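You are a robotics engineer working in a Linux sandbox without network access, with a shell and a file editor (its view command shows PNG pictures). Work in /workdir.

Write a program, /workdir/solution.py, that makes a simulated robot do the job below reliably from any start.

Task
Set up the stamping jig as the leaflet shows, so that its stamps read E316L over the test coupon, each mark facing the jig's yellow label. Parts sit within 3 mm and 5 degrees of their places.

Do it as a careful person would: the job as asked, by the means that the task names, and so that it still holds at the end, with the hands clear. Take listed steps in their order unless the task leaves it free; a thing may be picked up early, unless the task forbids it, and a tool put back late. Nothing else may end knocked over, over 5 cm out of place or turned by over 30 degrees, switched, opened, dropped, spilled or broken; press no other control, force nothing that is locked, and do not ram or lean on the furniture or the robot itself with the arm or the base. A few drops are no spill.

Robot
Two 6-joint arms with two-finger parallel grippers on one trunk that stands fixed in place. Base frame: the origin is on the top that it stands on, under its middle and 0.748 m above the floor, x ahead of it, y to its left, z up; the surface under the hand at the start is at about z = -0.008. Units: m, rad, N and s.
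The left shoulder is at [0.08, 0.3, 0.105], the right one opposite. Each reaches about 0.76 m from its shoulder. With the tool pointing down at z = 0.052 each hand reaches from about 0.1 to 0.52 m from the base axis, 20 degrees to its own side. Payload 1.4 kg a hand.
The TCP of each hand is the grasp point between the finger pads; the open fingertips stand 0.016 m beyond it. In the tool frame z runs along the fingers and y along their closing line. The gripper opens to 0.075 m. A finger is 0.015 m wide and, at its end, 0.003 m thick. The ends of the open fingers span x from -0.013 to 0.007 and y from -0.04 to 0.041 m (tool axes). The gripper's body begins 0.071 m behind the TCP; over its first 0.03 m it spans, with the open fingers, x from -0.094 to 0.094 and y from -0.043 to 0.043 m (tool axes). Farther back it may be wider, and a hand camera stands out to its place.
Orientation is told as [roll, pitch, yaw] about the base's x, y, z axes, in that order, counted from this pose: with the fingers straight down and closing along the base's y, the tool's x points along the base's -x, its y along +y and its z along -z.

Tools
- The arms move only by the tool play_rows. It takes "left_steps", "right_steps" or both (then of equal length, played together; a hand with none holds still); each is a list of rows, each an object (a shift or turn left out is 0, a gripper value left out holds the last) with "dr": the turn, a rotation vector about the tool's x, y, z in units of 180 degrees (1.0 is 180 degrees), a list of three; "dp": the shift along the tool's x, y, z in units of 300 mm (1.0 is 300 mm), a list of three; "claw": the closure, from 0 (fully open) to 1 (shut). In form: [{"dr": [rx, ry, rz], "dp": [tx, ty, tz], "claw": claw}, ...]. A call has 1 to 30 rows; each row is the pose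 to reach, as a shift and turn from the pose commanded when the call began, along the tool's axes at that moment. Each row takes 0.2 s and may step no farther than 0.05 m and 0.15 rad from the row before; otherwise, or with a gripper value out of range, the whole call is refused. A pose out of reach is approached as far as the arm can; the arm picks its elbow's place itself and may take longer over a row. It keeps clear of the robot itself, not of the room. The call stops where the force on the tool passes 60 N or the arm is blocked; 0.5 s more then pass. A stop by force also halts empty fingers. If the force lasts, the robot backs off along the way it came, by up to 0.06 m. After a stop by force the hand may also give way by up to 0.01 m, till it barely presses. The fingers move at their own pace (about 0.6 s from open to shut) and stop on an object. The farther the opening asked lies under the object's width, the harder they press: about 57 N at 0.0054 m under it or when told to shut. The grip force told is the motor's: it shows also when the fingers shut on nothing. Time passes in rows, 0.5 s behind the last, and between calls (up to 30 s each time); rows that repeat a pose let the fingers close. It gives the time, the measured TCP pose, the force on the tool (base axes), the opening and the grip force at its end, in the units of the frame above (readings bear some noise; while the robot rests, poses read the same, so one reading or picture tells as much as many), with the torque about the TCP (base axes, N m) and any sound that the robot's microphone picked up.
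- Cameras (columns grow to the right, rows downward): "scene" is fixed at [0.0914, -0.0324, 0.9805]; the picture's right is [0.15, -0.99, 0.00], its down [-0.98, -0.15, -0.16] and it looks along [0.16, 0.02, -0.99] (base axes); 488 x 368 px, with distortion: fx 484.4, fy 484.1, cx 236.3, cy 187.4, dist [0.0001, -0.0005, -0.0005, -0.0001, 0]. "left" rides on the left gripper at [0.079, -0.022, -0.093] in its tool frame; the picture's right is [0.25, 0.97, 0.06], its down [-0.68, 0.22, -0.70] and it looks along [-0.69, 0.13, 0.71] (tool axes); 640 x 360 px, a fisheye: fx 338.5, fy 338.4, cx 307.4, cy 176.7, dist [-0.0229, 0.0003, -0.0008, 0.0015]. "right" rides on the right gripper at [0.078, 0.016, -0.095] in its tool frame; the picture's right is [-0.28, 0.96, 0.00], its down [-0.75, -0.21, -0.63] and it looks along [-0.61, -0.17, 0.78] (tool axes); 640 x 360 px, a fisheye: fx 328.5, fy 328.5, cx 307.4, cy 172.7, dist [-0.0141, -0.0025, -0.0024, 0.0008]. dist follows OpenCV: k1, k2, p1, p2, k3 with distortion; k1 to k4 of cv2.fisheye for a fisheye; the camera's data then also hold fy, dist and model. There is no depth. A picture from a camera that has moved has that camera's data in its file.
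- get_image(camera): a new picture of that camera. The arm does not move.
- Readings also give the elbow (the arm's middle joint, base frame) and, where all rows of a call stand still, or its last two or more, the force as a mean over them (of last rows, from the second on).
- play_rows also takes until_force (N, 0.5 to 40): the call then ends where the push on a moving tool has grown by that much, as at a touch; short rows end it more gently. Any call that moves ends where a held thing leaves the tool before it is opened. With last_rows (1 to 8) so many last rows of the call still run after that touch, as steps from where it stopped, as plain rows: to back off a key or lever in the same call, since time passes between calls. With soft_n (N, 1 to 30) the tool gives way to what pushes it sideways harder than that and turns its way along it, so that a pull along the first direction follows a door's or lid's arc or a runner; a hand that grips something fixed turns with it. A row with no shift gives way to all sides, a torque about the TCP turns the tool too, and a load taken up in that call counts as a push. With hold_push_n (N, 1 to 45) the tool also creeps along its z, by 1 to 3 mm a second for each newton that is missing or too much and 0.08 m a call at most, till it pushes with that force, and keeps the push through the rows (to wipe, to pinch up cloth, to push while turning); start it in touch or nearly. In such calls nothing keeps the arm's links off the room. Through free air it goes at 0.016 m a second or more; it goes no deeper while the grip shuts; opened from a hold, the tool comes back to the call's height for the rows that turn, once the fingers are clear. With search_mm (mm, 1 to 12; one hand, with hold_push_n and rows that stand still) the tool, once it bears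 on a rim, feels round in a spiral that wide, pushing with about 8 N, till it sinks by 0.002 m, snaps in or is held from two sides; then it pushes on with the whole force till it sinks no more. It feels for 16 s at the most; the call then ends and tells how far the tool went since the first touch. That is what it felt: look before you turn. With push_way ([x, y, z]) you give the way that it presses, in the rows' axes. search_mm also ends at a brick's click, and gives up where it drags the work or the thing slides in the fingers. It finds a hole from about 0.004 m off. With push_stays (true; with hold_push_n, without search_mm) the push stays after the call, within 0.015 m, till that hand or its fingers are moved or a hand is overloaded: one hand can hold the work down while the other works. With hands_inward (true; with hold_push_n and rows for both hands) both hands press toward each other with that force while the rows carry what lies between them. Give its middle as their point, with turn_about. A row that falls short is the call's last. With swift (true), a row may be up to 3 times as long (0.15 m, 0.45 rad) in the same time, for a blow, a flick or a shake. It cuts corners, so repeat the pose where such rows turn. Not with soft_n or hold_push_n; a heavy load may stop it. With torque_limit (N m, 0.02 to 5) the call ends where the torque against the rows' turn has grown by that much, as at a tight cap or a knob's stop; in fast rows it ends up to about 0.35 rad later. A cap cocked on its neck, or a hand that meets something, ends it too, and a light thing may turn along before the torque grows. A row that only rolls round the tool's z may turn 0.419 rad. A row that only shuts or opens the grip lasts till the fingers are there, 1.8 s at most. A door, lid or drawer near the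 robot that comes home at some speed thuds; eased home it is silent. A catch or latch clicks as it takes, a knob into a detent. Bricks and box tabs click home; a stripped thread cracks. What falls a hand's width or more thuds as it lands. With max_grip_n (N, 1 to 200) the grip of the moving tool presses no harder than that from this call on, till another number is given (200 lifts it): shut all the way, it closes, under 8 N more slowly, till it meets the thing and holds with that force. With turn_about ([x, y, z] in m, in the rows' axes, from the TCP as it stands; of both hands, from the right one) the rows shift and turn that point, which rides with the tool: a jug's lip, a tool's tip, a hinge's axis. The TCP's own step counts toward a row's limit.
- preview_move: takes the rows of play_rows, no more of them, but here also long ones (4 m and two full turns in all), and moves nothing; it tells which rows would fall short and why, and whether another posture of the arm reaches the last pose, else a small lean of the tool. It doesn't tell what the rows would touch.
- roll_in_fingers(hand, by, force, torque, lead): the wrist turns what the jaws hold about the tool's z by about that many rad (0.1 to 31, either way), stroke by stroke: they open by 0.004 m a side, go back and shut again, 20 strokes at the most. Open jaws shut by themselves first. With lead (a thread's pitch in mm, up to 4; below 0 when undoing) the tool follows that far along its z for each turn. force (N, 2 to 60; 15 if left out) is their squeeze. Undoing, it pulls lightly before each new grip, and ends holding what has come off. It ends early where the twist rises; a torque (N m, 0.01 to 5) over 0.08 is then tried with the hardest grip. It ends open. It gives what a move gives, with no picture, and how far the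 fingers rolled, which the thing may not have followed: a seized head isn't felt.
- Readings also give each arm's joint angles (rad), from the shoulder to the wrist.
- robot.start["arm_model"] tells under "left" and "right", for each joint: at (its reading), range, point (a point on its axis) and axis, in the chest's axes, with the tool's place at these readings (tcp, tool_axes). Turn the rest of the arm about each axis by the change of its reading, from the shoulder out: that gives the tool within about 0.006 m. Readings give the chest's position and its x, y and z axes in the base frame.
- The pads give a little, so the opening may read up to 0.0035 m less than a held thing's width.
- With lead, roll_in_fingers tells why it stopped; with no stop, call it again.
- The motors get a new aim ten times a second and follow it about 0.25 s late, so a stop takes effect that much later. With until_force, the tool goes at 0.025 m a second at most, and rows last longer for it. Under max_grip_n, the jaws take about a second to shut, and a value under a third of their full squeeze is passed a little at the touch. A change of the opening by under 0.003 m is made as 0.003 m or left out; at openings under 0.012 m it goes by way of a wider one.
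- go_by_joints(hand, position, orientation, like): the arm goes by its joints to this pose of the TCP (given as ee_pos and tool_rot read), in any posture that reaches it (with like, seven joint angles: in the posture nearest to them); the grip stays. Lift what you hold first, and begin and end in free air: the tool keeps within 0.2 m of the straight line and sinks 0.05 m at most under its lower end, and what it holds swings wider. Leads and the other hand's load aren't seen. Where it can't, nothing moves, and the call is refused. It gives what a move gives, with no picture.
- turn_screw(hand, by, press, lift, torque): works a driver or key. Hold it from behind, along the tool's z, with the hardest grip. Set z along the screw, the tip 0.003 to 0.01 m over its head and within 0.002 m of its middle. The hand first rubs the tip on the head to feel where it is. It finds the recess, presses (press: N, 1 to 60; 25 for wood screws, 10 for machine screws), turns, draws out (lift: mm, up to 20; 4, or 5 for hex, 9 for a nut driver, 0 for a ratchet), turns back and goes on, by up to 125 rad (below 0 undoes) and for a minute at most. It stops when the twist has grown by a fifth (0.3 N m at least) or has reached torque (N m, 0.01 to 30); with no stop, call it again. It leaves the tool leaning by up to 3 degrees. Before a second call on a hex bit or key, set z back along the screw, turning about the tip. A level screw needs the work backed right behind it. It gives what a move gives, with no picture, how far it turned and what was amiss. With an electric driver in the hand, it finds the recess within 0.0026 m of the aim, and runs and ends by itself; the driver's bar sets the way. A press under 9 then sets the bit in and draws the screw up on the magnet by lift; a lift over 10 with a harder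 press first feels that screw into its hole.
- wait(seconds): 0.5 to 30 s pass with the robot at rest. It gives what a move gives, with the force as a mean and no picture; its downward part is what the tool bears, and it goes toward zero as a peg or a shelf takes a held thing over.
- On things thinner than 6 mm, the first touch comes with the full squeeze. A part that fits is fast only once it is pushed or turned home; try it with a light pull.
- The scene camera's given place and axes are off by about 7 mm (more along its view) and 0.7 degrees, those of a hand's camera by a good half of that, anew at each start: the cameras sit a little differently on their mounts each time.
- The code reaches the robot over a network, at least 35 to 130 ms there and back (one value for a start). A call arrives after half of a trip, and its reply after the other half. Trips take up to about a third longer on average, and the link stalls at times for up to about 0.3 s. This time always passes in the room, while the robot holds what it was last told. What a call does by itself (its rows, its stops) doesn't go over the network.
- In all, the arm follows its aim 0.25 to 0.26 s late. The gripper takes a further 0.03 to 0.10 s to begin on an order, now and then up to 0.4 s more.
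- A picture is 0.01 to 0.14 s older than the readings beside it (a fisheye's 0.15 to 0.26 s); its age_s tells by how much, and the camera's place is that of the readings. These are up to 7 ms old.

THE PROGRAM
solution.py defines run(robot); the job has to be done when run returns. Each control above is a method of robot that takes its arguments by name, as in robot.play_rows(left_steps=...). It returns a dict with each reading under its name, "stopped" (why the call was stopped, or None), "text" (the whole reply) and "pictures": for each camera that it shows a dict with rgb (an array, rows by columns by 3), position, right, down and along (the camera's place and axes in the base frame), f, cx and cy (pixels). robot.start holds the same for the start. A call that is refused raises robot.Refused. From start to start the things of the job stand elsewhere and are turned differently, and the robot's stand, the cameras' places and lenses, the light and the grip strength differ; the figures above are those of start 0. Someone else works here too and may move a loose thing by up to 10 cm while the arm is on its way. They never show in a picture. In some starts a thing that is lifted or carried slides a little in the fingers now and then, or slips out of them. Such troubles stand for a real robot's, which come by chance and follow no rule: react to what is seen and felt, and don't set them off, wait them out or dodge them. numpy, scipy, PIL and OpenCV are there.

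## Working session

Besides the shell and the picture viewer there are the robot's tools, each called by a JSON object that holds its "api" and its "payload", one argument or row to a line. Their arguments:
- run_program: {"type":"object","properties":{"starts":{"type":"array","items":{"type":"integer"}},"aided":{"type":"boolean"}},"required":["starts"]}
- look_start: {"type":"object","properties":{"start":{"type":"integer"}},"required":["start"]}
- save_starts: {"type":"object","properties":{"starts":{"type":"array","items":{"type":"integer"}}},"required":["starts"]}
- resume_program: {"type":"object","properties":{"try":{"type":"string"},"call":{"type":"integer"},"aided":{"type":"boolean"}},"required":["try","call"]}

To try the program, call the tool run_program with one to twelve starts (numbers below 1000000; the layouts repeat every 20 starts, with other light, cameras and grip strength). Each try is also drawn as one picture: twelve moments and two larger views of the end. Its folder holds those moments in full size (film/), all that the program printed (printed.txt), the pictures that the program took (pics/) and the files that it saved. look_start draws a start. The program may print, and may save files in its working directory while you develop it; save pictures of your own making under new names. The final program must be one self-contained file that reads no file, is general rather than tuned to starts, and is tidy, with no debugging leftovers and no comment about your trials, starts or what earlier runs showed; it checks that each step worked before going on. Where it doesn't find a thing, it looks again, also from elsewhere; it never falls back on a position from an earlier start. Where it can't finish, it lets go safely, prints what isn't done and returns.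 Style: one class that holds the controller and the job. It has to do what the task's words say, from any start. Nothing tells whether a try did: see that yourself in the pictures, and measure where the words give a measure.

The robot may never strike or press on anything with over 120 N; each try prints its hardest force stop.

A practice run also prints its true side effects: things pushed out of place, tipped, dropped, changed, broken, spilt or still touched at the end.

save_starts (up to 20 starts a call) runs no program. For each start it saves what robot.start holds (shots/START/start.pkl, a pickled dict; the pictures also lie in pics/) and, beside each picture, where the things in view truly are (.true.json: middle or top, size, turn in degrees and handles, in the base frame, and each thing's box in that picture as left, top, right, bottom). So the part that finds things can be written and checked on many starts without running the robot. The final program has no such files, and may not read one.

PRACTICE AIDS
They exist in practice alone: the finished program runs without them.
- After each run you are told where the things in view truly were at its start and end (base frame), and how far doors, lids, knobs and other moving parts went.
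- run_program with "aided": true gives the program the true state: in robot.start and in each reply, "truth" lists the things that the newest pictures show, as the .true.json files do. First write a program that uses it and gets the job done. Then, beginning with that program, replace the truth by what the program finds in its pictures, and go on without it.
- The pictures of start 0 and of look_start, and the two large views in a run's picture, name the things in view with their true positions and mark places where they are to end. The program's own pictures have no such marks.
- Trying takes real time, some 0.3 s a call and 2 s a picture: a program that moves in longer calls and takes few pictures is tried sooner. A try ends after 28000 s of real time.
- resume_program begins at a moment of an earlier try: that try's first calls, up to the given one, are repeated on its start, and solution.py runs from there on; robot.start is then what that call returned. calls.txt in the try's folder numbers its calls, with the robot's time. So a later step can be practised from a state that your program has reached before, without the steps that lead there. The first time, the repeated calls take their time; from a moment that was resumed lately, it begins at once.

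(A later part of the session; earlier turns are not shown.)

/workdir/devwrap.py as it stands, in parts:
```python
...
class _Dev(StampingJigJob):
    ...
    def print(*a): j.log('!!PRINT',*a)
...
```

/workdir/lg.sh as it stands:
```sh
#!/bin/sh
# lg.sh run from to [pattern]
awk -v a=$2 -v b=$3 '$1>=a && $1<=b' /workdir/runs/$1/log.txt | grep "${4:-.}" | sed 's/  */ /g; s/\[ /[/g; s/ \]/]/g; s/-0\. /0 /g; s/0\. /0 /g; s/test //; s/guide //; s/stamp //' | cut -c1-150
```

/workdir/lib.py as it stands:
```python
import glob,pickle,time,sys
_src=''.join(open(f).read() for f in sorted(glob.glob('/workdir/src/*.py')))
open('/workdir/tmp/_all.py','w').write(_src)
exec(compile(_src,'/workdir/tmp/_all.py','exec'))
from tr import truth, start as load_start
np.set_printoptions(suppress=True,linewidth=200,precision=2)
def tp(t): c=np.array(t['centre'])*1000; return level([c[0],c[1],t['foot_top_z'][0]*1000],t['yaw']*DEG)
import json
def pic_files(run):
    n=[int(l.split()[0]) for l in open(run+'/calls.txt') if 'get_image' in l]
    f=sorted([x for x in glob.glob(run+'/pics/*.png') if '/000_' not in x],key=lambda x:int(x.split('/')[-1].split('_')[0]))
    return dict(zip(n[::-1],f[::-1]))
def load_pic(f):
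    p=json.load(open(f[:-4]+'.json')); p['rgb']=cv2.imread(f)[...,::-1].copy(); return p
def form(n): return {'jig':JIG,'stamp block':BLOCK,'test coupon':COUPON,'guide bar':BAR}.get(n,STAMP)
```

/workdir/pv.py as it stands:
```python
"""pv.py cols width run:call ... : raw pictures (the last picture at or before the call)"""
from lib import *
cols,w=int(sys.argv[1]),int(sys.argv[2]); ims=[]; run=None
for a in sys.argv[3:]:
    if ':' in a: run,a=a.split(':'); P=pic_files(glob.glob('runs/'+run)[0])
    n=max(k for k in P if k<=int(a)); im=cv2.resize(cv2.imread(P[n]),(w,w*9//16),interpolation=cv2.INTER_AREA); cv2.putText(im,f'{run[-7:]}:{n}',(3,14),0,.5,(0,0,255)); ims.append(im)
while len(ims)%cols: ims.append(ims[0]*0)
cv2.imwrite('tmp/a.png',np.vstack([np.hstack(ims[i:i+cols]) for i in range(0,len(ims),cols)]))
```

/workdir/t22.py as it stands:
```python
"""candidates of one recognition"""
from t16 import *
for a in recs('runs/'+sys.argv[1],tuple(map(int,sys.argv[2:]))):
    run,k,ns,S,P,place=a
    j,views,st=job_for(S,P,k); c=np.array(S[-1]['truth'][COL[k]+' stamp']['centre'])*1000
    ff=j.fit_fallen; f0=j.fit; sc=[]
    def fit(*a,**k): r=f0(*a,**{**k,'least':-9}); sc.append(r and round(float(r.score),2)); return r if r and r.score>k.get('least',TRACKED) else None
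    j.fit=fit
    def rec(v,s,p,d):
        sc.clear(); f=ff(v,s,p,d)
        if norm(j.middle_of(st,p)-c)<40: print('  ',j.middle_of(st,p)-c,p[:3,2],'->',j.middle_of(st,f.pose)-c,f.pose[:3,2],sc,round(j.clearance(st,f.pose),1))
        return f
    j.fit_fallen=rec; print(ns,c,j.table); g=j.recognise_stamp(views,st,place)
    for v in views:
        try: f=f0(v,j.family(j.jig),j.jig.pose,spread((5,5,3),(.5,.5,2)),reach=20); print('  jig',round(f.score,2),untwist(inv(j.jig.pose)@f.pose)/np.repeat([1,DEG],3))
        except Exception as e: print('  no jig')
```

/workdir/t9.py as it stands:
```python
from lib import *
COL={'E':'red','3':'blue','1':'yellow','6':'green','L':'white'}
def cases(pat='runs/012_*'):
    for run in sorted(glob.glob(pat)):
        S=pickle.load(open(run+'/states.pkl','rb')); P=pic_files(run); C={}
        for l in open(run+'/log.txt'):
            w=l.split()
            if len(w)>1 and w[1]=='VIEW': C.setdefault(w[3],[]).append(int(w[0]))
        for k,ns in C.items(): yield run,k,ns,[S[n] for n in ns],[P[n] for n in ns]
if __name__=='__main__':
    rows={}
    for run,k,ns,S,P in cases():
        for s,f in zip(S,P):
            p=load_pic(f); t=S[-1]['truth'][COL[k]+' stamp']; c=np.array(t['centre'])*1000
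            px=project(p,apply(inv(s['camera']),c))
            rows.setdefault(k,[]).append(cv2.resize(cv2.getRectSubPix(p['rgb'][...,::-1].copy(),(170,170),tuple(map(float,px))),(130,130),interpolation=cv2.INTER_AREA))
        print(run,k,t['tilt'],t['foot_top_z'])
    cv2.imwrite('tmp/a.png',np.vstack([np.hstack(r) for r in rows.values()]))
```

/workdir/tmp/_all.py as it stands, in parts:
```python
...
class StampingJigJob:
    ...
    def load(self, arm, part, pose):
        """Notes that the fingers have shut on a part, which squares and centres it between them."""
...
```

```bash
cd /workdir; cat src/c_fit.py src/d_find.py; cat devwrap.py x_slip.py
```

```text
# ---------------------------------------------------------------- fitting shapes to pictures

CHANCE = 0.22       # the score that a shape gets from clutter alone
WIDEST_REACH = 36   # pixels


def make_view(picture, camera):
    """A picture with its camera's pose, its brightness and two colour differences."""
    rgb = cv2.GaussianBlur(picture["rgb"].astype(np.float32), (0, 0), 0.7)
    mix = np.array([[1 / 3, 1 / 3, 1 / 3], [1, -1, 0], [0.5, 0.5, -1]], np.float32)
    return Record(picture=picture, camera=camera, rgb=rgb, tones=rgb @ mix.T, slopes=None,
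                  hand=None, screens=np.zeros((0, 6, 4)))


def sample(image, pixels, how=cv2.INTER_LINEAR):
    rows = pixels.reshape(-1, pixels.shape[-2], 2).astype(np.float32)
    values = cv2.remap(image, rows, None, how, borderMode=cv2.BORDER_REPLICATE)
    return values.reshape(pixels.shape[:-1] + image.shape[2:])


def in_picture(picture, pixels, margin=3):
    height, width = picture["rgb"].shape[:2]
    return ((pixels > margin) & (pixels < [width - 1 - margin, height - 1 - margin])).all(-1)


def colours_at(view, points, screens):
    """The colours at those of the points, given in the camera's frame, that can be seen."""
    pixels = project(view.picture, points)
    keep = in_picture(view.picture, pixels) & ~hidden(points, np.zeros(3), screens)
    columns, rows = pixels[keep].round().astype(int).T
    return view.rgb[rows, columns]


def visible_edges(view, form, seen, screens):
    """The pieces that the camera can see: middles, pixels, pixel spans and which are rims.

    seen is the shape's pose in the camera's frame, screens are other solids in that frame.
    """
    eye = inv(seen)[:3, 3]
    across = np.cross(UP, eye - form.pins)
    across *= 3.75 / norm(across)[..., None]
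    edges = np.concatenate([form.rims, form.edges, form.pins + across, form.pins - across])
    middles = edges.mean(1)
    ends = project(view.picture, apply(seen, edges))
    pixels, spans = project(view.picture, apply(seen, middles)), ends[:, 1] - ends[:, 0]
    keep = in_picture(view.picture, pixels) & (norm(spans) > 1.5)
    keep[keep] = ~hidden(middles[keep], eye, np.concatenate([form.solids, screens @ seen]))
    return middles[keep], pixels[keep], spans[keep], np.flatnonzero(keep) < len(form.rims)


def edges_nearby(view, pixels, spans, rims, reach):
    """Across each piece: the normal, and offsets and strengths of the four clearest edges."""
    normals = spans[:, ::-1] * [-1, 1] / norm(spans)[:, None]
    steps = np.arange(-reach - 1 - 24 * rims.any(), reach + 1.01, 0.5)
    grid = (pixels[:, None, None] + normals[:, None, None] * steps[:, None]
            + spans[:, None, None] * np.linspace(-0.3, 0.3, 5)[:, None, None])
    tones = sample(view.tones, grid, cv2.INTER_CUBIC).mean(1)
    slope = norm(tones[:, 2:] - tones[:, :-2]) * 140 / (tones[:, 1:-1, 0] + 40)
    before, here, after, steps = slope[:, :-2], slope[:, 1:-1], slope[:, 2:], steps[2:-2]
    peaks = np.where((here > before) & (here >= after) & (here > 2), here, 0)
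    on_face = rims[:, None] & (steps > -reach - 2 * norm(spans)[:, None])
    farther_in = np.pad(np.maximum.accumulate(peaks * on_face, 1), ((0, 0), (5, 0)))[:, :-5]
    strengths = (steps > -reach - 0.1) * peaks / (peaks + 6) / (1 + (farther_in / 10) ** 4)
    offsets = steps + 0.25 * (before - after) / np.minimum(before - 2 * here + after, -1e-6)
    best = np.argsort(-strengths, 1)[:, :4]
    return normals, np.take_along_axis(offsets, best, 1), np.take_along_axis(strengths, best, 1)


def spread(place, angle, pivot=(0, 0, 0), axes=None):
    """How firmly a pose is known: the information matrix for these deviations (mm, degrees)."""
    axes = np.eye(3) if axes is None else axes
    change = np.zeros((6, 6))
    change[:3, :3] = change[3:, 3:] = axes.T
    change[:3, 3:] = axes.T @ np.cross(np.eye(3), np.asarray(pivot, float)).T
    change /= np.r_[np.ones(3) * place, np.ones(3) * angle * DEG][:, None]
    return change.T @ change


def fit_edges(view, form, seen, expected, prior, screens, reaches=(10, 6, 4, 3)):
    """Refines a pose in the camera's frame so that the shape's edges lie on the picture's."""
    nudges = np.array([0.01] * 3 + [1e-4] * 3)
    for reach in reaches:
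        middles, start, spans, rims = visible_edges(view, form, seen, screens)
        if len(middles) < 10:
            return None
        normals, offsets, strengths = edges_nearby(view, start, spans, rims, reach)
        moved = np.stack([middles] + [apply(twist(step), middles) for step in np.diag(nudges)])
        for width in np.geomspace(0.6 * reach, max(0.7, reach / 6), 4):
            across = ((project(view.picture, apply(seen, moved)) - start) * normals).sum(-1)
            slopes = (across[1:] - across[0]).T / nudges
            misses = offsets - across[0][:, None]
            weights = strengths / (1 + (misses / width) ** 2) ** 2
            chosen = np.arange(len(middles)), weights.argmax(1)
            weights, misses = weights[chosen], misses[chosen]
            firmness = slopes.T @ (slopes * weights[:, None]) / width ** 2
            pull = slopes.T @ (weights * misses) / width ** 2
            pull -= prior @ untwist(inv(expected) @ seen)
            seen = seen @ twist(np.linalg.solve(firmness + prior, pull))
    away = untwist(inv(expected) @ seen)
    support = weights.sum() - 0.25 * away @ prior @ away
    return Record(seen=seen, pose=view.camera @ seen, firmness=firmness,
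                  score=support / (len(weights) + 8), merit=support - CHANCE * len(weights))


def best_of(fits):
    return max(filter(None, fits), key=lambda fit: fit.merit, default=None)


def slope_maps(view):
    """For eight directions, how clearly an edge of that direction passes near each pixel."""
    if view.slopes is None:
        right, down = cv2.Sobel(view.tones, -1, 1, 0) / 8, cv2.Sobel(view.tones, -1, 0, 1) / 8
        gain = 140 / (view.tones[..., 0] + 40)
        sizes = [norm(down * math.cos(a) - right * math.sin(a)) * gain
                 for a in np.arange(8) * math.pi / 8]
        view.slopes = []
        for i in range(8):
            power = np.maximum(0, sizes[i] - 1.5 * sizes[i - 4]) ** 2
            clear = cv2.dilate(power / (power + 36), np.ones((3, 3)))
            clear = cv2.GaussianBlur(clear, (0, 0), 1.5)
            view.slopes.append(np.pad(clear, WIDEST_REACH, constant_values=0.2))
    return view.slopes


def likely_shifts(view, form, seen, screens, reach):
    """Scored poses that shift the shape's picture, by up to reach pixels, onto edges."""
    middles, pixels, spans, _ = visible_edges(view, form, seen, screens)
    if len(middles) == 0:
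        return []
    ways = np.round(np.arctan2(spans[:, 1], spans[:, 0]) / math.pi * 8).astype(int) % 8
    votes = np.zeros((2 * reach + 1, 2 * reach + 1), np.float32)
    for way, clear in enumerate(slope_maps(view)):
        for x, y in pixels[ways == way].round().astype(int) + WIDEST_REACH - reach:
            votes += clear[y:y + 2 * reach + 1, x:x + 2 * reach + 1]
    rows, columns = np.nonzero(votes == cv2.dilate(votes, np.ones((7, 7))))
    middle = apply(seen, middles.mean(0))
    turned = project(view.picture, middle + 1e-4 * np.cross(np.eye(3), middle))
    to_turn = np.linalg.pinv((turned - project(view.picture, middle)).T / 1e-4)
    return [(votes[rows[i], columns[i]] / (len(pixels) + 8),
             frame(axes=turn(to_turn @ [columns[i] - reach, rows[i] - reach])) @ seen)
            for i in np.argsort(-votes[rows, columns])[:3]]


def match(view, form, pose, prior, screens, reach=12, variants=(np.zeros(6),), tries=3):
    """The best fit of a shape near a pose in the room, or None if too little is in view."""
    expected = inv(view.camera) @ pose
    starts = [start for step in variants
              for start in likely_shifts(view, form, expected @ twist(step), screens, reach)]
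    starts = [expected] + [seen for _, seen in sorted(starts, key=lambda s: -s[0])[:tries]]
    return best_of(fit_edges(view, form, seen, expected, prior, screens) for seen in starts)


def fit_mount(picture, opening, mount):
    """Fits the fingers' outline to find the camera's pose in the tool's frame."""
    dark = np.minimum(picture["rgb"].max(2), 130)
    view = make_view({**picture, "rgb": np.dstack([dark] * 3)}, mount)
    fingers = finger_outline(opening, mount[:3, 3])
    variants = [np.r_[mount[:3, :3] @ step, 0, 0, 0]
                for step in itertools.product((-5, 0, 5), (-5, 0, 5), (-10, -5, 0, 5, 10))]
    prior = spread((3.5, 3.5, 6), 0.3, mount[:3, 3], mount[:3, :3])
    rough = match(view, fingers, np.eye(4), prior, view.screens, 10, variants, tries=8)
    if rough is None:
        return None
    fingers = finger_outline(opening, inv(rough.seen)[:3, 3])
    return fit_edges(make_view(picture, mount), fingers, rough.seen, inv(mount), prior,
                     view.screens, reaches=(4, 3, 2))


# ---------------------------------------------------------------- finding things by colour

CELL = 2.5
BENCH = np.stack(np.meshgrid(np.arange(20, 620, CELL), np.arange(-540, 560, CELL),
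                             indexing="ij"), -1)


def from_above(view, height):
    """The picture laid on a level plane: logarithms of its colours, and where it is known."""
    points = apply(inv(view.camera), np.dstack([BENCH, np.full(BENCH.shape[:2], height)]))
    pixels = project(view.picture, points)
    known = in_picture(view.picture, pixels)
    if view.hand:
        known &= norm(points) < 3.3 * (view.camera[2, 3] - height)
        known[known] = ~hidden(points[known], np.zeros(3), view.screens)
    rgb = cv2.GaussianBlur(view.rgb, (0, 0), 1.0) if view.hand else view.rgb
    return np.log(sample(rgb, pixels) + 10), known.astype(np.float32)


def best_places(known, score, symmetry, height, count=4):
    """The level poses at which score(probe) peaks, best first.

    probe(map, points) gives the map's mean and deviation at these points of the thing,
    for every place of the thing at once, and NaN where too few of them are in view.
    """
    rows, columns = np.nonzero(known)
    if len(rows) == 0:
        return []
    window = np.s_[rows.min():rows.max() + 1, columns.min():columns.max() + 1]
    (height_n, width_n), rim = known[window].shape, 48
    best, yaws = np.zeros((2, height_n, width_n), np.float32)
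    padded = {}

    def probe(values, points):
        if id(values) not in padded:
            powers = np.stack([known[window] * values[window] ** n for n in range(3)])
            padded[id(values)] = np.pad(powers, ((0, 0), (rim, rim), (rim, rim)))
        cells = (np.array(points) @ turn([0, 0, yaw])[:2, :2].T / CELL).round().astype(int) + rim
        n, total, squares = sum(padded[id(values)][:, i:i + height_n, j:j + width_n]
                                for i, j in cells)
        n = np.where(n >= 0.5 * len(points), n, np.nan)
        return total / n, np.sqrt(np.maximum(squares / n - (total / n) ** 2, 0))

    for yaw in np.arange(0, 360 / symmetry, 6) * DEG:
        scores = np.nan_to_num(score(probe))
        yaws[scores > best] = yaw
        best = np.maximum(best, scores)
    rows, columns = np.nonzero((best == cv2.dilate(best, np.ones((15, 15)))) & (best > 0))
    order = np.argsort(-best[rows, columns])[:count]
    return [level([*BENCH[window][i, j], height], yaws[i, j])
            for i, j in zip(rows[order], columns[order])]


def spot_jig(view, foot, scale):
    """A grey slab on the wooden top, with a yellow label along one side."""
    logs, known = from_above(view, foot + JIG_TOP * scale)
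    warm = np.clip(logs[..., 0] - logs[..., 2], -0.3, 0.7)
    yellow = np.clip(logs[..., :2].min(-1) - logs[..., 2], -0.3, 0.6)
    label = np.array(grid((-26, -13, 0, 13, 26), (-31,))) * scale
    slab = np.array(grid((-64, -48, 48, 64), (-29,)) + grid((-30, -10, 10, 30), (-18,))
                    + grid((-64, -32, 0, 32, 64), (29,))) * scale
    around = np.array(grid((-60, -20, 20, 60), (-62, 62)) + grid((-102, 102), (-20, 20))) * scale

    def score(probe):
        on_label, on_slab = probe(yellow, label), probe(yellow, slab)
        inside, outside = probe(warm, slab), probe(warm, around)
        marked = on_label[0] - on_slab[0] - on_label[1] - 2 * on_slab[1]
        apart = outside[0] - inside[0] - 2 * inside[1]
        return np.maximum(marked, 0) * np.sqrt(np.maximum(apart, 0))

    return best_places(known, score, 1, foot)


def spot_coupon(view, foot, scale):
    """A plain grey strip with warmer colours all round."""
    logs, known = from_above(view, foot + COUPON_SIZE[2] * scale)
    warm = np.clip(logs[..., 0] - logs[..., 2], -0.2, 0.7)
    strip = np.array(grid((-40, -20, 0, 20, 40), (-6, 6))) * scale
    sides = [np.array(grid((-44, -22, 0, 22, 44), (y,))) * scale for y in (-27, 27)]
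    ends = np.array(grid((-70, 70), (-8, 0, 8))) * scale

    def score(probe):
        inside = probe(warm, strip)
        around = [probe(warm, points) for points in sides + [ends]]
        lowest = np.min([mean - 0.5 * deviation for mean, deviation in around], 0)
        return lowest - inside[0] - 2 * inside[1]

    return best_places(known, score, 2, foot)


def spot_bar(view, foot, scale):
    """A row of five dark holes in an orange strip."""
    logs, known = from_above(view, foot + BAR_SIZE[2] * scale)
    bright, warm = logs[..., 0], np.clip(logs[..., 0] - logs[..., 2], 0, 0.8)
    holes = np.array(HOLES) * scale
    webs = np.array(grid((-53, -30, -10, 10, 30, 53), (0,))) * scale
    rims = np.array(grid((-40, -20, 0, 20, 40), (-10.5, 10.5))) * scale

    def score(probe):
        dark, web, rim = (probe(bright, points) for points in (holes, webs, rims))
        deep = np.minimum(web[0] - 0.4 * web[1], rim[0] - 0.4 * rim[1]) - dark[0] - 0.6 * dark[1]
        return np.maximum(deep, 0) * probe(warm, rims)[0] ** 2

    return best_places(known, score, 2, foot)


def spot_block(view, foot, scale):
    """Two rows of four posts whose colours differ from the wood around them."""
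    logs, known = from_above(view, foot + 66 * scale)
    hues = logs[..., :2] - logs[..., 1:]
    hues[known == 0] = np.median(hues[known > 0], 0) if known.any() else 0
    coded = np.clip(hues * 80 + 128, 0, 255).astype(np.uint8)
    wood = (np.dstack([cv2.medianBlur(coded[..., i].copy(), 25) for i in range(2)]) - 128.0) / 80
    odd = (np.tanh(norm(hues - wood) / 0.4) ** 2).astype(np.float32)
    posts = cv2.blur(cv2.dilate(odd * (wood.sum(-1) > 0.12), np.ones((4, 4))), (4, 4), anchor=(1, 1))
    slots = np.array(SLOTS) * scale
    between = np.array(grid((-45, 0, 45), (-35, 0, 35)) + grid((-67, -22, 22, 67), (0,))) * scale

    def score(probe):
        on_posts = probe(posts, slots)
        return on_posts[0] - 0.5 * on_posts[1] - 0.8 * probe(odd, between)[0]

    return best_places(known, score, 2, foot)




# ======== practice logging (not part of the final program)
import pickle as _pk, time as _tm, traceback as _tb, builtins as _b
np.set_printoptions(suppress=True, linewidth=220, precision=1)
MAXCALLS=1000
class _Dev(StampingJigJob):
    def __init__(s, robot):
        s.f=open('log.txt','w'); s.n=0; s.depth=0; s.fits=[]; s.nv=None; s.t0=_tm.process_time(); s.truth={}; s.scores=[]; s.quiet=False; s.states={}; s.plays=[]
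        outer=s
        class P:
            start=robot.start; Refused=robot.Refused
            def __getattr__(p,k):
                def call(**kw):
                    if outer.n>=MAXCALLS: raise SystemExit('call cap')
                    try: r=_hook(outer,robot,k,kw)
                    except robot.Refused as e: outer.log('!!REFUSED',k,e); raise
                    outer.n+=1
                    if r.get('stopped') or 'as far as' in r['text']: outer.log('!!STOP',k,(r['stopped'] or r['text'][r['text'].find('as far as'):].split('\n')[0]).replace('\n',' | ')[:200])
                    for l in r['text'].split('\n'):
                        if 'sound' in l or 'heard' in l: outer.log('!!SOUND',l)
                    for t in r.get('truth') or []: outer.truth[t['name']]=t
                    if 'clock' in r: outer.last=r
                    return r
                return call
        super().__init__(P())
    def log(s,*a): _b.print(f'{s.n:4d}'+' '*(1+s.depth),*a,file=s.f,flush=True)
    def take_picture(s,c):
        p=super().take_picture(c); s.nv=f'{s.n:03d}_{c}'; p['id']=s.nv; return p
    def take_view(s,arm):
        v=super().take_view(arm); s.states[s.n]=dict(camera=v.camera,screens=v.screens,hand=v.hand,table=s.table,scale=s.scale,truth=dict(s.truth),
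            things=[(t.name,s.root(t).found,s.pose(t) if s.root(t).pose is not None else None,t.socket and t.socket.name,t.seat,t.mark) for t in s.things]); return v
    def fit(s,view,things,pose,prior,least=TRACKED,**k):
        f=super().fit(view,things,pose,prior,-9,**k)
        s.scores.append(round(float(f.score),2) if f else None)
        if f: s.fits.append((view.picture['id'],things[0].name,[(t.name,s.pose_in(things[0],t)) for t in things],s.scale,f.seen,f.score,inv(view.camera)@pose,s.screens(view,things).astype('f4'),view.camera))
        if k.get('tries')==6: s.log('other hand',f and (round(float(f.score),2),s.d(pose,f.pose),np.percentile(top_face(view,f.seen,s.scale)[7:-7,7:-7].mean(2),(5,90))))
        return f if f and f.score>least else None
    def d(s,a,b):
        e=untwist(inv(a)@b); return np.r_[e[:3],e[3:]/DEG]
    def see_loose(s,view,thing,*a,**k):
        b=thing.pose; s.scores=[]; s.quiet=True
        try: super().see_loose(view,thing,*a,**k)
        finally: s.quiet=False; s.log('see' if thing.found else '!!see',thing.name,s.scores[0],s.scores[1:] and max(x or 0 for x in s.scores[1:]) or '',s.d(b,thing.pose))
    def see_seated(s,view,thing,maybe_high=False):
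        s.scores=[]; r=super().see_seated(view,thing,maybe_high)
        if 'from' not in thing.name: s.log('seat' if r else '?seat',thing.name,*s.scores,s.d(thing.socket.seat,thing.seat),'CHECK' if maybe_high else '')
        return r
    def see_load(s,view,arm,**k):
        p=arm.load; b=p.held; s.scores=[]; r=super().see_load(view,arm,**k); s.log('load' if r else '?load',s.scores,s.d(np.eye(4),p.held@inv(b)),'foot',(p.held-b)[:3,3],'open',round(arm.opening,1)); return r
    def recognise(s,view,thing,**k):
        if s.quiet: return super().recognise(view,thing,**k)
        s.scores=[]; f=super().recognise(view,thing,**k); s.log('recognise',thing.name,s.scores,f and s.d(np.eye(4),f.pose)); return f
    def settle(s,arm,goal,carried,tol):
        n=s.n; b=s.d(goal,s.tool(arm)@carried); r=super().settle(arm,goal,carried,tol); s.log('settle',r,s.n-n,b,'->',s.d(goal,s.tool(arm)@carried),'droop',(arm.droop*1000).round(),(arm.friction*1000).round()); return r
    def insert(s,part,socket): s.sock=socket; return super().insert(part,socket)
    def lower(s,arm,h):
        if h==20: return super().lower(arm,h)
        p=arm.load; g=s.seat_pose(s.sock); b=s.d(g,s.pose(p)); super().lower(arm,h); e=s.d(g,s.pose(p))
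        s.log('LOWER','in' if e[2]<.4*s.sock.depth else 'BLOCKED',p.name,b,'->',e,'F',s.last[arm.hand+'_contact_force'][2])
    def turn_in_row(s,st):
        s.quiet=True
        try: return super().turn_in_row(st)
        finally: s.quiet=False
    def fit_fallen(s,views,st,pose,dev):
        f=super().fit_fallen(views,st,pose,dev)
        if len(views)==1: s.log('fallen',dev[0],round(float(f.merit),2),s.d(pose,f.pose))
        return f
    cands=[]
    def recognise_stamp(s,views,st,place):
        f=super().recognise_stamp(views,st,place)
        f and s.log('RECOGNISED',st.name,place,round(float(f.colours),2),round(float(f.merit),2),apply(f.pose,UP*40*s.scale),f.pose[:3,2]*10,f.pose[2,1].round(2)); return f
    def plan_rescue(s,st):
        m=super().plan_rescue(st); s.quiet or s.log('rescue',m and (m.arm.hand,round(float(m.cost),1),m.grasp[2])); return m
    def plan_meeting(s,*a):
        m=super().plan_meeting(*a); s.log('meeting',m and (round(float(m.merit),2),m.grasp[2],m.pose[:3,3])); return m
    def plan(s,part,**a):
        t=_tm.process_time(); m=super().plan(part,**a)
        if not s.quiet: s.log('plan',part.name,m and (m.arm.hand,round(float(m.cost),1),m.socket.name,int(m.quarter),'tilt',round(math.asin(m.grasp[2,0])/DEG),'k',round(yaw_of(m.grasp@DOWN)/QUARTER)),round(_tm.process_time()-t,1))
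        return m
    def survey(s,arm,*a):
        r=super().survey(arm,*a); s.log('calib',round(s.table,1),round(s.scale,3),arm.offsets/DEG); return r
    def finish_log(s):
        for t in s.stamps:
            if t.mark is not None: e=t.evidence/max(t.evidence.max(),1e-9); s.log(t.name,t.socket and t.socket.name,(e[t.mark]*100).round(),round(np.delete(e,t.mark,0).max(),2))
        s.log('cpu',round(_tm.process_time()-s.t0)); _pk.dump(s.fits,open('fits.pkl','wb')); _pk.dump(s.states,open('states.pkl','wb'))
def _wrap(name):
    def m(s,*a,**k):
        s.log(name.upper(),*[x.name for x in a if hasattr(x,'name')]); s.depth+=1
        try: return getattr(StampingJigJob,name)(s,*a,**k)
        finally: s.depth-=1
    if hasattr(StampingJigJob,name): setattr(_Dev,name,m)
for _n in('pick','put','locate','check_seat','put_back','find_stamp','hand_over','take_over','inspect'): _wrap(_n)
def _main(j): j.run()
def _hook(j,robot,k,kw): return getattr(robot,k)(**kw)
def run(robot):
    global print
    j=_Dev(robot)
    def print(*a): j.log('!!PRINT',*a)
    try: _main(j)
    except Exception as e: j.log(_tb.format_exc()); _b.print('CRASH',repr(e))
    finally: j.finish_log()
MAXCALLS=1200
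_done=set(); _rng=None; _want=None
def _hook(j,robot,k,kw):
    global _rng,_want
    for arm in getattr(j,'arms',[]):
        rows=k=='play_rows' and kw.get(arm.hand+'_steps')
        if rows and arm.load and len(rows)>12:
            if _rng is None:
                _rng=np.random.default_rng(int(j.jig.pose[0,3]*100)); _want={'test coupon','guide bar'}|{'stamp '+c for c in _rng.choice(list('E316L'),2,replace=False)}
            if arm.load.name in _want-_done and j.pose(arm.load)[2,3]>arm.load.pose[2,3]+15:
                _done.add(arm.load.name); n=int(_rng.integers(4,min(len(rows)-3,24)))
                rows=rows[:n]+[{**r,'claw':max(0,.8-arm.opening/75)} for r in rows[n:n+3]]+[{**rows[n+2],'claw':1}]*3
                j.log('!!FORCED SLIP',arm.load.name,n); return {**robot.play_rows(**{arm.hand+'_steps':rows}),'stopped':'left the tool'}
    return getattr(robot,k)(**kw)
```

```bash
cd /workdir; cat src/e_marks.py; cat t16.py t20.py; ./lg.sh 022_start8 345 400
```

```text
# ---------------------------------------------------------------- reading the stamps

TEXT = "E316L"
STEEL = (205, 208, 215)
# For each mark: the stamp's paint, light (1) or dark (-1) ink, and the pen's way on the top face.
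MARKS = {
    "E": ((175, 70, 65), 1, [(3, 4), (-2.7, 4), (-2.7, 0), (2.5, 0), (-2.7, 0), (-2.7, -4),
                             (3.2, -4)]),
    "3": ((70, 110, 175), 1, [(-2.4, 2.7), (-1.2, 4), (1.2, 4), (2.3, 2.3), (1.5, 0.7), (-0.3, 0.1),
                              (1.7, -0.5), (2.5, -2.2), (1.4, -4), (-1.3, -4), (-2.5, -2.6)]),
    "1": ((185, 165, 50), -1, [(-2.3, 2.5), (0.4, 4.1), (0.4, -4.1), (-2.4, -4.1), (2.7, -4.1)]),
    "6": ((75, 135, 80), 1, [(2.2, 3), (1.1, 4.1), (-1.1, 3.8), (-2.4, 1.3), (-2.4, -2), (-1.1, -4),
                             (1.3, -4), (2.5, -1.8), (1.6, 0.4), (-0.4, 0.6), (-2.3, -0.8)]),
    "L": ((215, 215, 210), -1, [(-2.4, 4), (-2.4, -4), (2.9, -4)]),
    "7": ((220, 130, 65), -1, [(-2.6, 4.1), (2.6, 4.1), (0.4, 0.4), (-0.5, -2), (-0.7, -4)]),
    "8": ((190, 125, 145), -1, [(0, 0.1), (-2.2, 1.5), (-1.8, 3.6), (0, 4.2), (1.8, 3.6), (2.2, 1.5),
                                (0, 0.1), (-2.4, -1.2), (-2, -3.5), (0, -4.2), (2, -3.5),
                                (2.4, -1.2), (0, 0.1)]),
    "0": ((105, 70, 135), 1, [(0, 4.2), (1.7, 3.3), (2.4, 0), (1.7, -3.3), (0, -4.2), (-1.7, -3.3),
                              (-2.4, 0), (-1.7, 3.3), (0, 4.2)]),
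}


def draw_mark(ink, stroke):
    """A mark as seen from above, three pixels to the millimetre."""
    canvas = np.zeros((124, 124), np.float32)
    cv2.polylines(canvas, [np.int32(np.array(stroke) * [12, -12] + 62)], False, ink, 19)
    return cv2.resize(cv2.GaussianBlur(canvas, (0, 0), 5), (31, 31), interpolation=cv2.INTER_AREA)


def tint(rgb):
    logs = np.log(np.asarray(rgb, float) + 10)
    return logs - logs.mean(-1, keepdims=True)


def top_face(view, seen, scale):
    """A stamp's top as seen from above, three pixels to the millimetre."""
    x, y = np.meshgrid(np.arange(-19, 20) / 3, np.arange(19, -20, -1) / 3)
    top = np.dstack([x, y, np.full(x.shape, STAMP_SIZE[2] - 0.3)]) * scale
    return sample(view.picture["rgb"], project(view.picture, apply(seen, top)), cv2.INTER_CUBIC)


def is_blank(view, seen, scale):
    """True if what was taken for a stamp's top bears no ink, so that it is its foot."""
    dark, light = np.percentile(top_face(view, seen, scale)[7:-7, 7:-7].mean(2), (5, 90))
    return dark > 0.75 * light


def read_mark(view, seen, scale):
    """How well a stamp's top matches each mark (rows) in each quarter turn (columns)."""
    face = top_face(view, seen, scale)
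    grey, inner = face.mean(2, dtype=np.float32), face[5:-5, 5:-5].reshape(-1, 3)
    scores = []
    for paint, ink, stroke in MARKS.values():
        painted = inner[np.argsort(ink * inner.mean(1))[:len(inner) // 3]]
        off_colour = norm(tint(np.median(painted, 0)) - tint(paint))
        mark = draw_mark(ink, stroke)
        scores.append([cv2.matchTemplate(grey, np.rot90(mark, quarter).copy(),
                                         cv2.TM_CCOEFF_NORMED).max() - 0.3 * off_colour
                       for quarter in range(4)])
    return np.array(scores)


def likeness(view, paint):
    """How clearly each pixel belongs to a narrow streak of this paint, which shade deepens."""
    bright = view.rgb.max(2) / np.median(view.rgb.max(2)) * 200 / max(paint)
    tints, hue = tint(view.rgb), tint(paint)
    off = norm(tints - np.clip(tints @ hue / (hue @ hue), 1, 2.2)[..., None] * hue)
    alike = np.minimum(bright / 0.9, 1) / (1 + (off / 0.3) ** 3)
    around = cv2.medianBlur((alike * 255).astype(np.uint8), 71) / 255
    return np.clip((alike - around) / (1.1 - around), 0.01, 1).astype(np.float32)


def colour_votes(views, screens, paint, points):
    """For rows of points in the room, how clearly all views show steel there, and this paint."""
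    votes, unseen = np.ones(points.shape[:-1] + (2,)), np.ones(points.shape[:-1], bool)
    for view, solids in zip(views, screens):
        alike = np.dstack([likeness(view, STEEL), likeness(view, paint)])
        for row, seen in enumerate(apply(inv(view.camera), points)):
            pixels = project(view.picture, seen)
            known = in_picture(view.picture, pixels)
            known[known] = ~hidden(seen[known], np.zeros(3), solids)
            votes[row] *= np.where(known[..., None], sample(alike, pixels), 0.2) ** (1 / len(views))
            unseen[row] &= ~known
    votes[unseen] = 0.08
    return votes[..., 0], votes[..., 1]


def two_tone(head, shank, poses):
    """One score for the votes on a stamp's head and shank; an upright shank mirrors the wood."""
    shank = shank + 0.2 * abs(poses[:, 2, 2])
    return 0.7 * np.minimum(head, shank) + 0.15 * (head + shank)


def spot_stamp(views, screens, paint, place, scale):
    """Poses of a fallen stamp near a place on the table: a painted head on a steel shank."""
    points = np.moveaxis(np.mgrid[-140:141:4, -140:141:4, 2:130:4], 0, -1) + place
    steel, painted = colour_votes(views, screens, paint, points)
    thick = ndimage.gaussian_filter(painted, 1)
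    cells = np.column_stack(np.unravel_index(np.argsort(-thick, None)[:1000], thick.shape))
    poses = np.array([level((0, 0, 0), yaw) @ frame(axes=turn([0, lean, 0]))
                      for lean in np.arange(0, 181, 10) * DEG
                      for yaw in np.linspace(0, 2 * math.pi, 2 + int(48 * math.sin(lean)))[1:]])

    def along(values, heights):
        offsets = poses[:, :3, 2] * np.reshape(heights, (-1, 1, 1, 1)) * scale / 4
        return ndimage.map_coordinates(values, (cells[:, None] + offsets).T, order=1).T.mean(0)

    scores = two_tone(along(painted, (-18, -9, 0, 9, 18)), along(steel, (-54, -45, -35, -26)), poses)
    found = []
    for _ in range(6):
        i, j = np.unravel_index(scores.argmax(), scores.shape)
        found.append(frame(points[tuple(cells[i])]) @ poses[j] @ frame(UP * -58 * scale))
        scores[norm(cells - cells[i]) < 6] = 0
    return found


from t10 import *
from multiprocessing import Pool
def recs(run,calls=None):
    S=pickle.load(open(run+'/states.pkl','rb')); P=pic_files(run)
    for l in open(run+'/log.txt'):
        w=l.replace('[',' ').replace(']',' ').split()
        if len(w)>1 and w[1]=='RECOGNISED' and (not calls or int(w[0]) in calls):
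            ns=[n for n in S if n<=int(w[0])][-3:]; yield run,w[3],ns,[S[n] for n in ns],[P[n] for n in ns],np.array(w[4:7],float)
def one(a):
    run,k,ns,S,P=a[:5]
    j,views,st=job_for(S,P,k); c=np.array(S[-1]['truth'][COL[k]+' stamp']['centre'])*1000
    t0=time.process_time(); place=a[5] if a[5:] else np.r_[st.pose[:2,3],j.table]; g=j.recognise_stamp(views,st,place)
    return f"{run[5:]} {ns[-1]} {k} d{norm((c-place)[:2]):.0f}: {g.colours:.2f} {g.merit:.2f} {(apply(g.pose,UP*40*j.scale)-c).round()} {np.degrees(np.arcsin(g.pose[2,1:3])).round()} {time.process_time()-t0:.0f}s"
if __name__=='__main__':
    for l in Pool(2).imap(one,list(cases())+list(recs('runs/015_start2',(108,115,136,143,159,165,253,259)))+list(recs('runs/015_start5'))): print(l)
from t16 import *
def one(a):
    run,k,ns,S,P=a[:5]
    j,views,st=job_for(S,P,k); c=np.array(S[-1]['truth'][COL[k]+' stamp']['centre'])*1000
    if 'start1' in run[-6:] and k=='1': c=np.array([52,-160,9.])
    place=a[5] if a[5:] else np.r_[st.pose[:2,3],j.table]; g=j.recognise_stamp(views,st,place); m=j.middle_of(st,g.pose)
    return run[5:8]+run[14:],ns[-1],k,int(norm((c-place)[:2])),round(g.colours*g.merit,2),round(g.merit,2),'err',int(norm(m-c)),'off',int(norm((m-place)[:2]))
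if __name__=='__main__':
    A=list(cases())+list(recs('runs/015_start2',(108,115,122,136,143,159,397)))+list(recs('runs/015_start5'))+list(recs('runs/016_start18',(256,393,509,528,542,558,565)))+[r for r in recs('runs/019_start1') if r[2][-1]<920]+list(recs('runs/019_start7',(230,402,411,421)))+list(recs('runs/021_start5',(301,312,322,341,363,735,794,804,814,824,834)))
    for r in Pool(2).map(one,A):
        if r[3]<120 or r[4]>.06: print(*r,end=' | ')
 346 settle None 2 [-3. 0.9 -7.4 0.8 -0.1 3.2] -> [-0.2 0.2 -1.5 0.1 0.6 0.9] droop [0 2. 3. -1. 1. -2.] [5. 13. 8. 5. 10 6.]
 348 see block 0.48 [0.3 -1.4 0.9 -0.1 -0.2 -0.5]
 348 seat 3 0.44 [0 0.2 0.2 0 0 0.1] 
 350 settle None 2 [2.9 -1.4 2.2 0.5 0 0.] -> [0.1 -0.4 0.5 0.3 -0.4 0.3] droop [-2. -1. 1. -1. 0 -3.] [5. 13. 8. 5. 9. 6.]
 353 other hand (0.42, array([0.3, 0.3, 0.9, -1.4, -0.2, 0.1]), array([5. , 27.9]))
 353 load [0.35, 0.42] [1.9 0.1 -1.2 -0.2 -1.4 -0.] foot [0.1 0.3 -0.9] open 10.1
 353 plan 3 ('right', 5.5, 'hole 1', 0, 'tilt', -9, 'k', -1) 0.0
 354 PUT 3 hole 1
 355 !!FORCED SLIP 3 8
 356 !!STOP play_rows left the tool
 356 !!PRINT Trying again: the 3 has slipped out of the fingers.
 356 LOCATE 3
 356 FIND_STAMP 3
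 368 RECOGNISED 3 [271.2 -147. 17.] 0.19 0.46 [271.8 -144. 33.3] [0 0 10.] 0.0
 368 FIND_STAMP 3
 378 RECOGNISED 3 [330 -150 17.] 0.17 0.51 [271. -145.2 31.9] [0 0 10.] 0.0
 387 RECOGNISED 3 [271. -145.2 31.9] 0.19 0.46 [271.6 -143.6 32.1] [0 0 10.] 0.0
 387 FIND_STAMP 3
 399 RECOGNISED 3 [190 -150 17.] 0.23 0.51 [272.2 -142.8 35.9] [-0.2 -0.1 10.] -0.02
```

```bash
cd /workdir; cat t23.py; cat t10.py | head -40; for r in 27:405 32:385 25:340; do echo $r; ./lg.sh 022_start${r%:*} ${r#*:} $((${r#*:}+60)) RECOG; done
```

```text
from t16 import *
for a in recs('runs/'+sys.argv[1],tuple(map(int,sys.argv[2:]))):
    run,k,ns,S,P,place=a
    j,views,st=job_for(S,P,k); c=np.array(S[-1]['truth'][COL[k]+' stamp']['centre'])*1000
    sc=[j.screens(v,[st]) for v in views]
    for p in spot_stamp(views,sc,MARKS[k][0],np.r_[place[:2],j.table],j.scale): print(j.middle_of(st,p),p[:3,2])
    ims=[]
    for v in views:
        im=(np.dstack([likeness(v,STEEL),likeness(v,MARKS[k][0]),v.rgb.mean(2)/500])*255).astype('u1').copy()
        cv2.circle(im,tuple(project(v.picture,apply(inv(v.camera),c)).astype(int).tolist()),3,(255,255,255),-1); ims.append(cv2.resize(im,(520,292)))
    cv2.imwrite('tmp/a.png',np.hstack(ims))
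from t9 import *
def job_for(S,P,k):
    class R: start=load_start(0); Refused=Exception
    j=StampingJigJob(R); s=S[-1]; j.table,j.scale=s['table'],s['scale']
    socks={x.name:x for x in j.slots+j.holes+[j.coupon.goal,j.bar.goal]}
    for t,(n,f,p,so,seat,mark) in zip(j.things,s['things']):
        t.name,t.found,t.pose,t.socket,t.seat,t.mark=n,f,p,socks.get(so),seat,mark
    views=[]
    for s,f in zip(S,P): v=make_view(load_pic(f),s['camera']); v.hand,v.screens=s['hand'],s['screens']; views.append(v)
    return j,views,next(t for t in j.stamps if t.name=='stamp '+k)
if __name__=='__main__':
  for run,k,ns,S,P in cases():
    j,views,st=job_for(S,P,k); t=S[-1]['truth'][COL[k]+' stamp']; c=np.array(t['centre'])*1000
    t0=time.process_time(); place=np.r_[st.pose[:2,3],j.table]; sc=[j.screens(v,[st]) for v in views]
    G=spot_stamp(views,sc,MARKS[k][0],place,j.scale)
    neg=[(o.name[-1],round(float(spot_stamp(views,sc,MARKS[o.name[-1]][0],place,j.scale)[0].score),2)) for o in j.stamps if o.socket and o.name[-1] in TEXT]
    print(run[-7:],k,int(norm((c-place)[:2])),' | '.join(f"{g.score:.2f} {(apply(g.pose,UP*40*j.scale)-c).round()} {math.acos(g.pose[2,2])/DEG:.0f}" for g in G[:2]),neg,round((time.process_time()-t0)/(1+len(neg)),1))
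27:405
 418 RECOGNISED 6 [222.5 -231.1 17.1] 0.24 0.38 [221.7 -231.9 33.7] [-0.2 0.2 10.] -0.02
 429 RECOGNISED 6 [190 -300 17.1] 0.22 0.42 [219.8 -234.5 33.] [-0.2 0.1 10.] -0.02
 439 RECOGNISED 6 [219.8 -234.5 33.] 0.17 0.41 [222.4 -230.7 33.4] [-0.2 -0.1 10.] -0.02
 449 RECOGNISED 6 [190 -150 17.1] 0.37 0.41 [222. -229.7 34.] [-0.1 -0.1 10.] -0.01
 459 RECOGNISED 6 [222. -229.7 34.] 0.27 0.36 [221.2 -231.9 34.2] [-0.1 0 10.] -0.01
32:385
 397 RECOGNISED E [342.7 -212.1 12.6] 0.13 0.35 [343.3 -210.2 30.5] [-0.1 0 10.] -0.0
 407 RECOGNISED E [330 -150 12.6] 0.23 0.36 [343.4 -209.7 31.] [-0.1 0 10.] -0.01
 416 RECOGNISED E [343.4 -209.7 31.] 0.12 0.34 [343.5 -209.5 30.3] [0.1 0.2 10.] 0.02
 425 RECOGNISED E [330 -300 12.6] 0.25 0.37 [343.8 -211.5 30.] [-0.1 0.2 10.] 0.0
 435 RECOGNISED E [343.8 -211.5 30.] 0.17 0.36 [343.7 -209.2 29.6] [0 0.2 10.] 0.01
25:340
 353 RECOGNISED L [368. -228.3 23.1] 0.39 0.27 [471.6 -126.9 34.6] [-6. -0.3 8.] 0.02
 363 RECOGNISED L [471.6 -126.9 34.6] 0.44 0.28 [521.8 -119.8 39.5] [-4.9 -0.5 -8.7] -0.27
 373 RECOGNISED L [521.8 -119.8 39.5] 0.6 0.26 [472.8 -75.6 32.1] [5. -4.4 -7.4] -0.41
 383 RECOGNISED L [330 -300 23.1] 0.26 0.41 [369.1 -228.3 45.] [0 0.1 10.] -0.0
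 393 RECOGNISED L [369.1 -228.3 45.] 0.25 0.28 [450.8 -119.5 64.6] [-5.9 1.5 7.9] 0.16
```

```bash
cd /workdir; python3 t23.py 022_start8 368
```

```text
[ 271.2  -147.     70.79] [ 0. -0. -1.]
[379.99 -56.09  95.27] [-0.76  0.06  0.64]
[ 384.27 -268.71   77.66] [-0.78 -0.38  0.5 ]
[ 351.62 -270.23   95.27] [-0.74  0.19  0.64]
[ 378.55 -280.83   80.81] [ 0.76 -0.13 -0.64]
[380.69 -51.    98.41] [ 0.87 -0.   -0.5 ]
```

View /workdir/tmp/a.png

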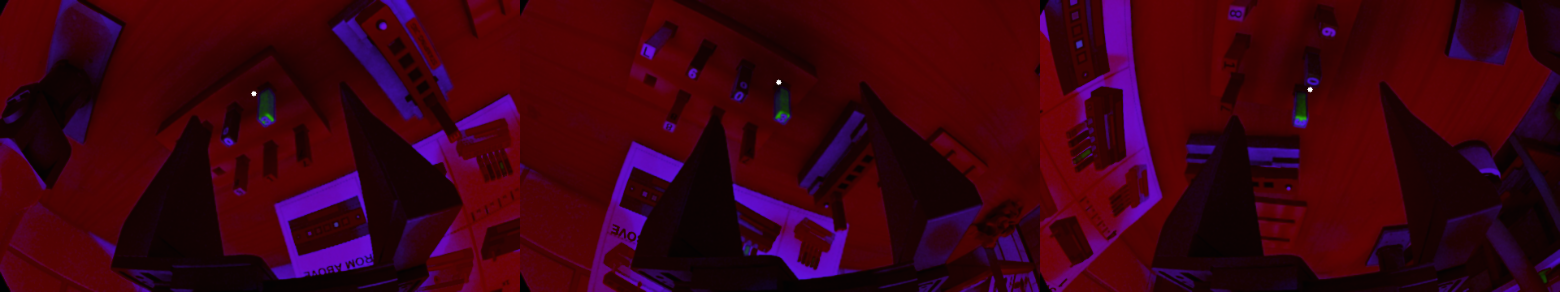

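```bash
cd /workdir; python3 t22.py 022_start25 353 393 2>&1 | cut -c1-220; python3 - <<'E'
import json,glob
for s in range(0,20,3):
    t=json.load(open(glob.glob(f'shots/{s}/**/*scene*.true.json',recursive=True)[0]))
    t=t if isinstance(t,list) else t.get('things',t)
    print(s,[(x['name'],[round(v*1000) for v in (x.get('centre') or x.get('top'))],[round(v*1000) for v in x['size']]) for x in t if 'stamp' not in x['name'] or 'block' in x['name']])
E
```

```text
[347, 350, 353] [ 359. -220.   46.] -1.8994755016163833
   [11.99 -6.57 -1.27] [-0.  0.  1.] -> [10.61 -7.81 -0.65] [-0.  0.  1.] [0.34, 0.36, 0.4, 0.34, 0.34, 0.39] -14.2
   [12.19 -7.86 -1.32] [ 0.01 -0.08  1.  ] -> [10.62 -7.79 -0.62] [-0.  0.  1.] [0.33, 0.35, 0.39, 0.34, 0.35, 0.39] -14.3
   [11.99 -6.57 -1.27] [-0.  0.  1.] -> [10.61 -7.81 -0.65] [-0.  0.  1.] [0.34, 0.36, 0.4, 0.34, 0.34, 0.39] -14.2
  no jig
  jig 0.5 [-2.88 -5.11 -3.    0.08  0.   -0.29]
  no jig
[387, 390, 393] [ 359. -220.   46.] -1.8994755016163833
   [11.06 -7.4  -2.11] [-0.    0.01  1.  ] -> [10.7  -9.1   1.17] [0.01 0.   1.  ] [0.33, 0.29, 0.33, 0.34, 0.29, 0.34] -13.9
   [11.27 -8.69 -2.16] [ 0.01 -0.08  1.  ] -> [10.7  -9.09  1.21] [0.01 0.   1.  ] [0.3, 0.29, 0.33, 0.34, 0.29, 0.35] -13.9
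   [11.06 -7.4  -2.11] [-0.    0.01  1.  ] -> [10.7  -9.1   1.17] [0.01 0.   1.  ] [0.33, 0.29, 0.33, 0.34, 0.29, 0.34] -13.9
  no jig
  jig 0.44 [ 2.02  2.21  1.59 -0.01 -0.03 -0.31]
  jig 0.39 [ 2.47 -1.14  1.77 -0.04  0.09 -0.8 ]Traceback (most recent call last):
  File "<stdin>", line 5, in <module>
KeyError: 'size'
```

```bash
cd /workdir; python3 pv.py 3 520 022_start25:347 350 353; ./lg.sh 022_start25 336 420 | cut -c1-130 | head -50
```

```text
 337 other hand (0.29, array([-5.1, -0.5, 0.7, -0.4, 5.6, -0.2]), array([7.7, 40.]))
 337 load [0.25, 0.29] [0 -0.2 -0.6 0.5 0 -0.1] foot [0.1 -0.8 -0.6] open 12.4
 337 plan L ('right', 2.4, 'hole 4', 0, 'tilt', -14, 'k', 0) 0.0
 338 PUT L hole 4
 339 !!FORCED SLIP L 9
 340 !!STOP play_rows left the tool
 340 !!PRINT Trying again: the L has slipped out of the fingers.
 340 LOCATE L
 340 FIND_STAMP L
 353 RECOGNISED L [368. -228.3 23.1] 0.39 0.27 [471.6 -126.9 34.6] [-6. -0.3 8.] 0.02
 363 RECOGNISED L [471.6 -126.9 34.6] 0.44 0.28 [521.8 -119.8 39.5] [-4.9 -0.5 -8.7] -0.27
 373 RECOGNISED L [521.8 -119.8 39.5] 0.6 0.26 [472.8 -75.6 32.1] [5. -4.4 -7.4] -0.41
 373 FIND_STAMP L
 383 RECOGNISED L [330 -300 23.1] 0.26 0.41 [369.1 -228.3 45.] [0 0.1 10.] -0.0
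 393 RECOGNISED L [369.1 -228.3 45.] 0.25 0.28 [450.8 -119.5 64.6] [-5.9 1.5 7.9] 0.16
 393 FIND_STAMP L
 403 RECOGNISED L [330 -150 23.1] 0.16 0.4 [370.8 -226.4 47.2] [0 0 10.] 0.0
 403 FIND_STAMP L
 413 RECOGNISED L [190 -300 23.1] 0.13 0.2 [109.7 -340.9 35.6] [1.7 0.9 9.8] -0.09
 413 FIND_STAMP L
```

View /workdir/tmp/a.png

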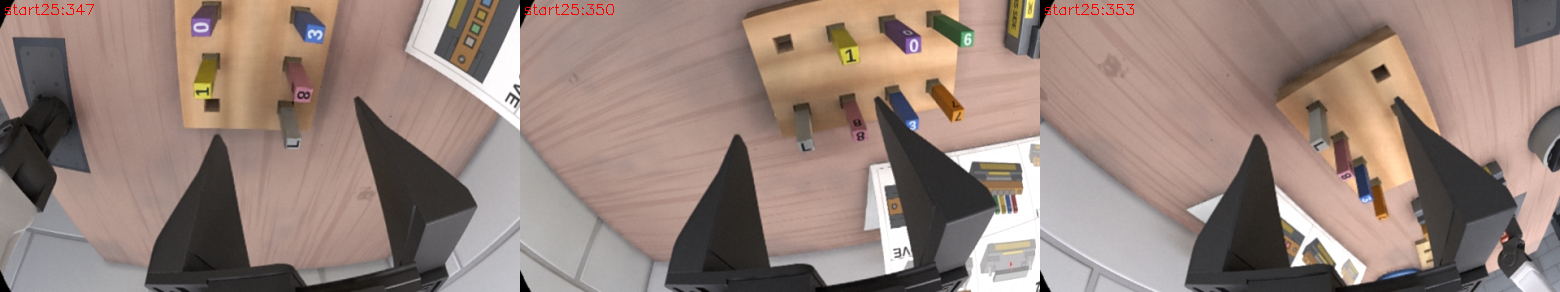

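```bash
cd /workdir; python3 - <<'E'
import json,glob
for s in range(0,20,3):
    t=json.load(open(glob.glob(f'shots/{s}/**/*scene*.true.json',recursive=True)[0]))
    t=t if isinstance(t,list) else t.get('things',t)
    print(s,[(x['name'],[round(v*1000) for v in (x.get('centre') or x.get('top'))]) for x in t if 'stamp' not in x['name'] or 'block' in x['name']])
E
```

```text
0 [('test coupon', [223, 258, 14]), ('guide bar', [314, 250, 21]), ('turntable base', [450, 416, 39]), ('guide board', [274, 234, 1]), ('stamp block', [314, -157, 6]), ('leaflet', [557, 108, 125]), ('blanket', [227, 623, 14])]
3 [('test coupon', [255, 346, 24]), ('guide bar', [317, 332, 29]), ('guide board', [282, 334, 8]), ('turntable base', [507, 461, 45]), ('stamp block', [257, -102, 13]), ('leaflet', [577, 91, 130]), ('blanket', [388, 709, 19])]
6 [('test coupon', [416, 361, 23]), ('guide bar', [452, 319, 28]), ('guide board', [445, 333, 8]), ('stamp block', [219, -51, 12]), ('leaflet', [558, -3, 130]), ('turntable base', [720, 441, 41]), ('blanket', [632, 653, 19])]
9 [('test coupon', [212, 181, 19]), ('guide bar', [279, 155, 23]), ('stamp block', [299, -174, 9]), ('turntable base', [491, 458, 39]), ('guide board', [251, 174, 4]), ('leaflet', [566, 48, 127]), ('blanket', [282, 638, 16])]
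12 [('test coupon', [228, 271, 19]), ('guide bar', [313, 266, 24]), ('guide board', [269, 278, 3]), ('stamp block', [351, -132, 8]), ('leaflet', [579, 149, 126]), ('turntable base', [443, 538, 40]), ('blanket', [210, 658, 15])]
15 [('test coupon', [240, 296, 18]), ('guide bar', [320, 277, 23]), ('leaflet', [545, 208, 127]), ('guide board', [271, 296, 4]), ('stamp block', [329, -104, 8]), ('turntable base', [409, 508, 43])]
18 [('test coupon', [269, 279, 21]), ('guide bar', [364, 249, 29]), ('guide board', [313, 269, 8]), ('stamp block', [289, -144, 12]), ('turntable base', [541, 430, 41]), ('leaflet', [550, 3, 130]), ('blanket', [341, 673, 19])]
```

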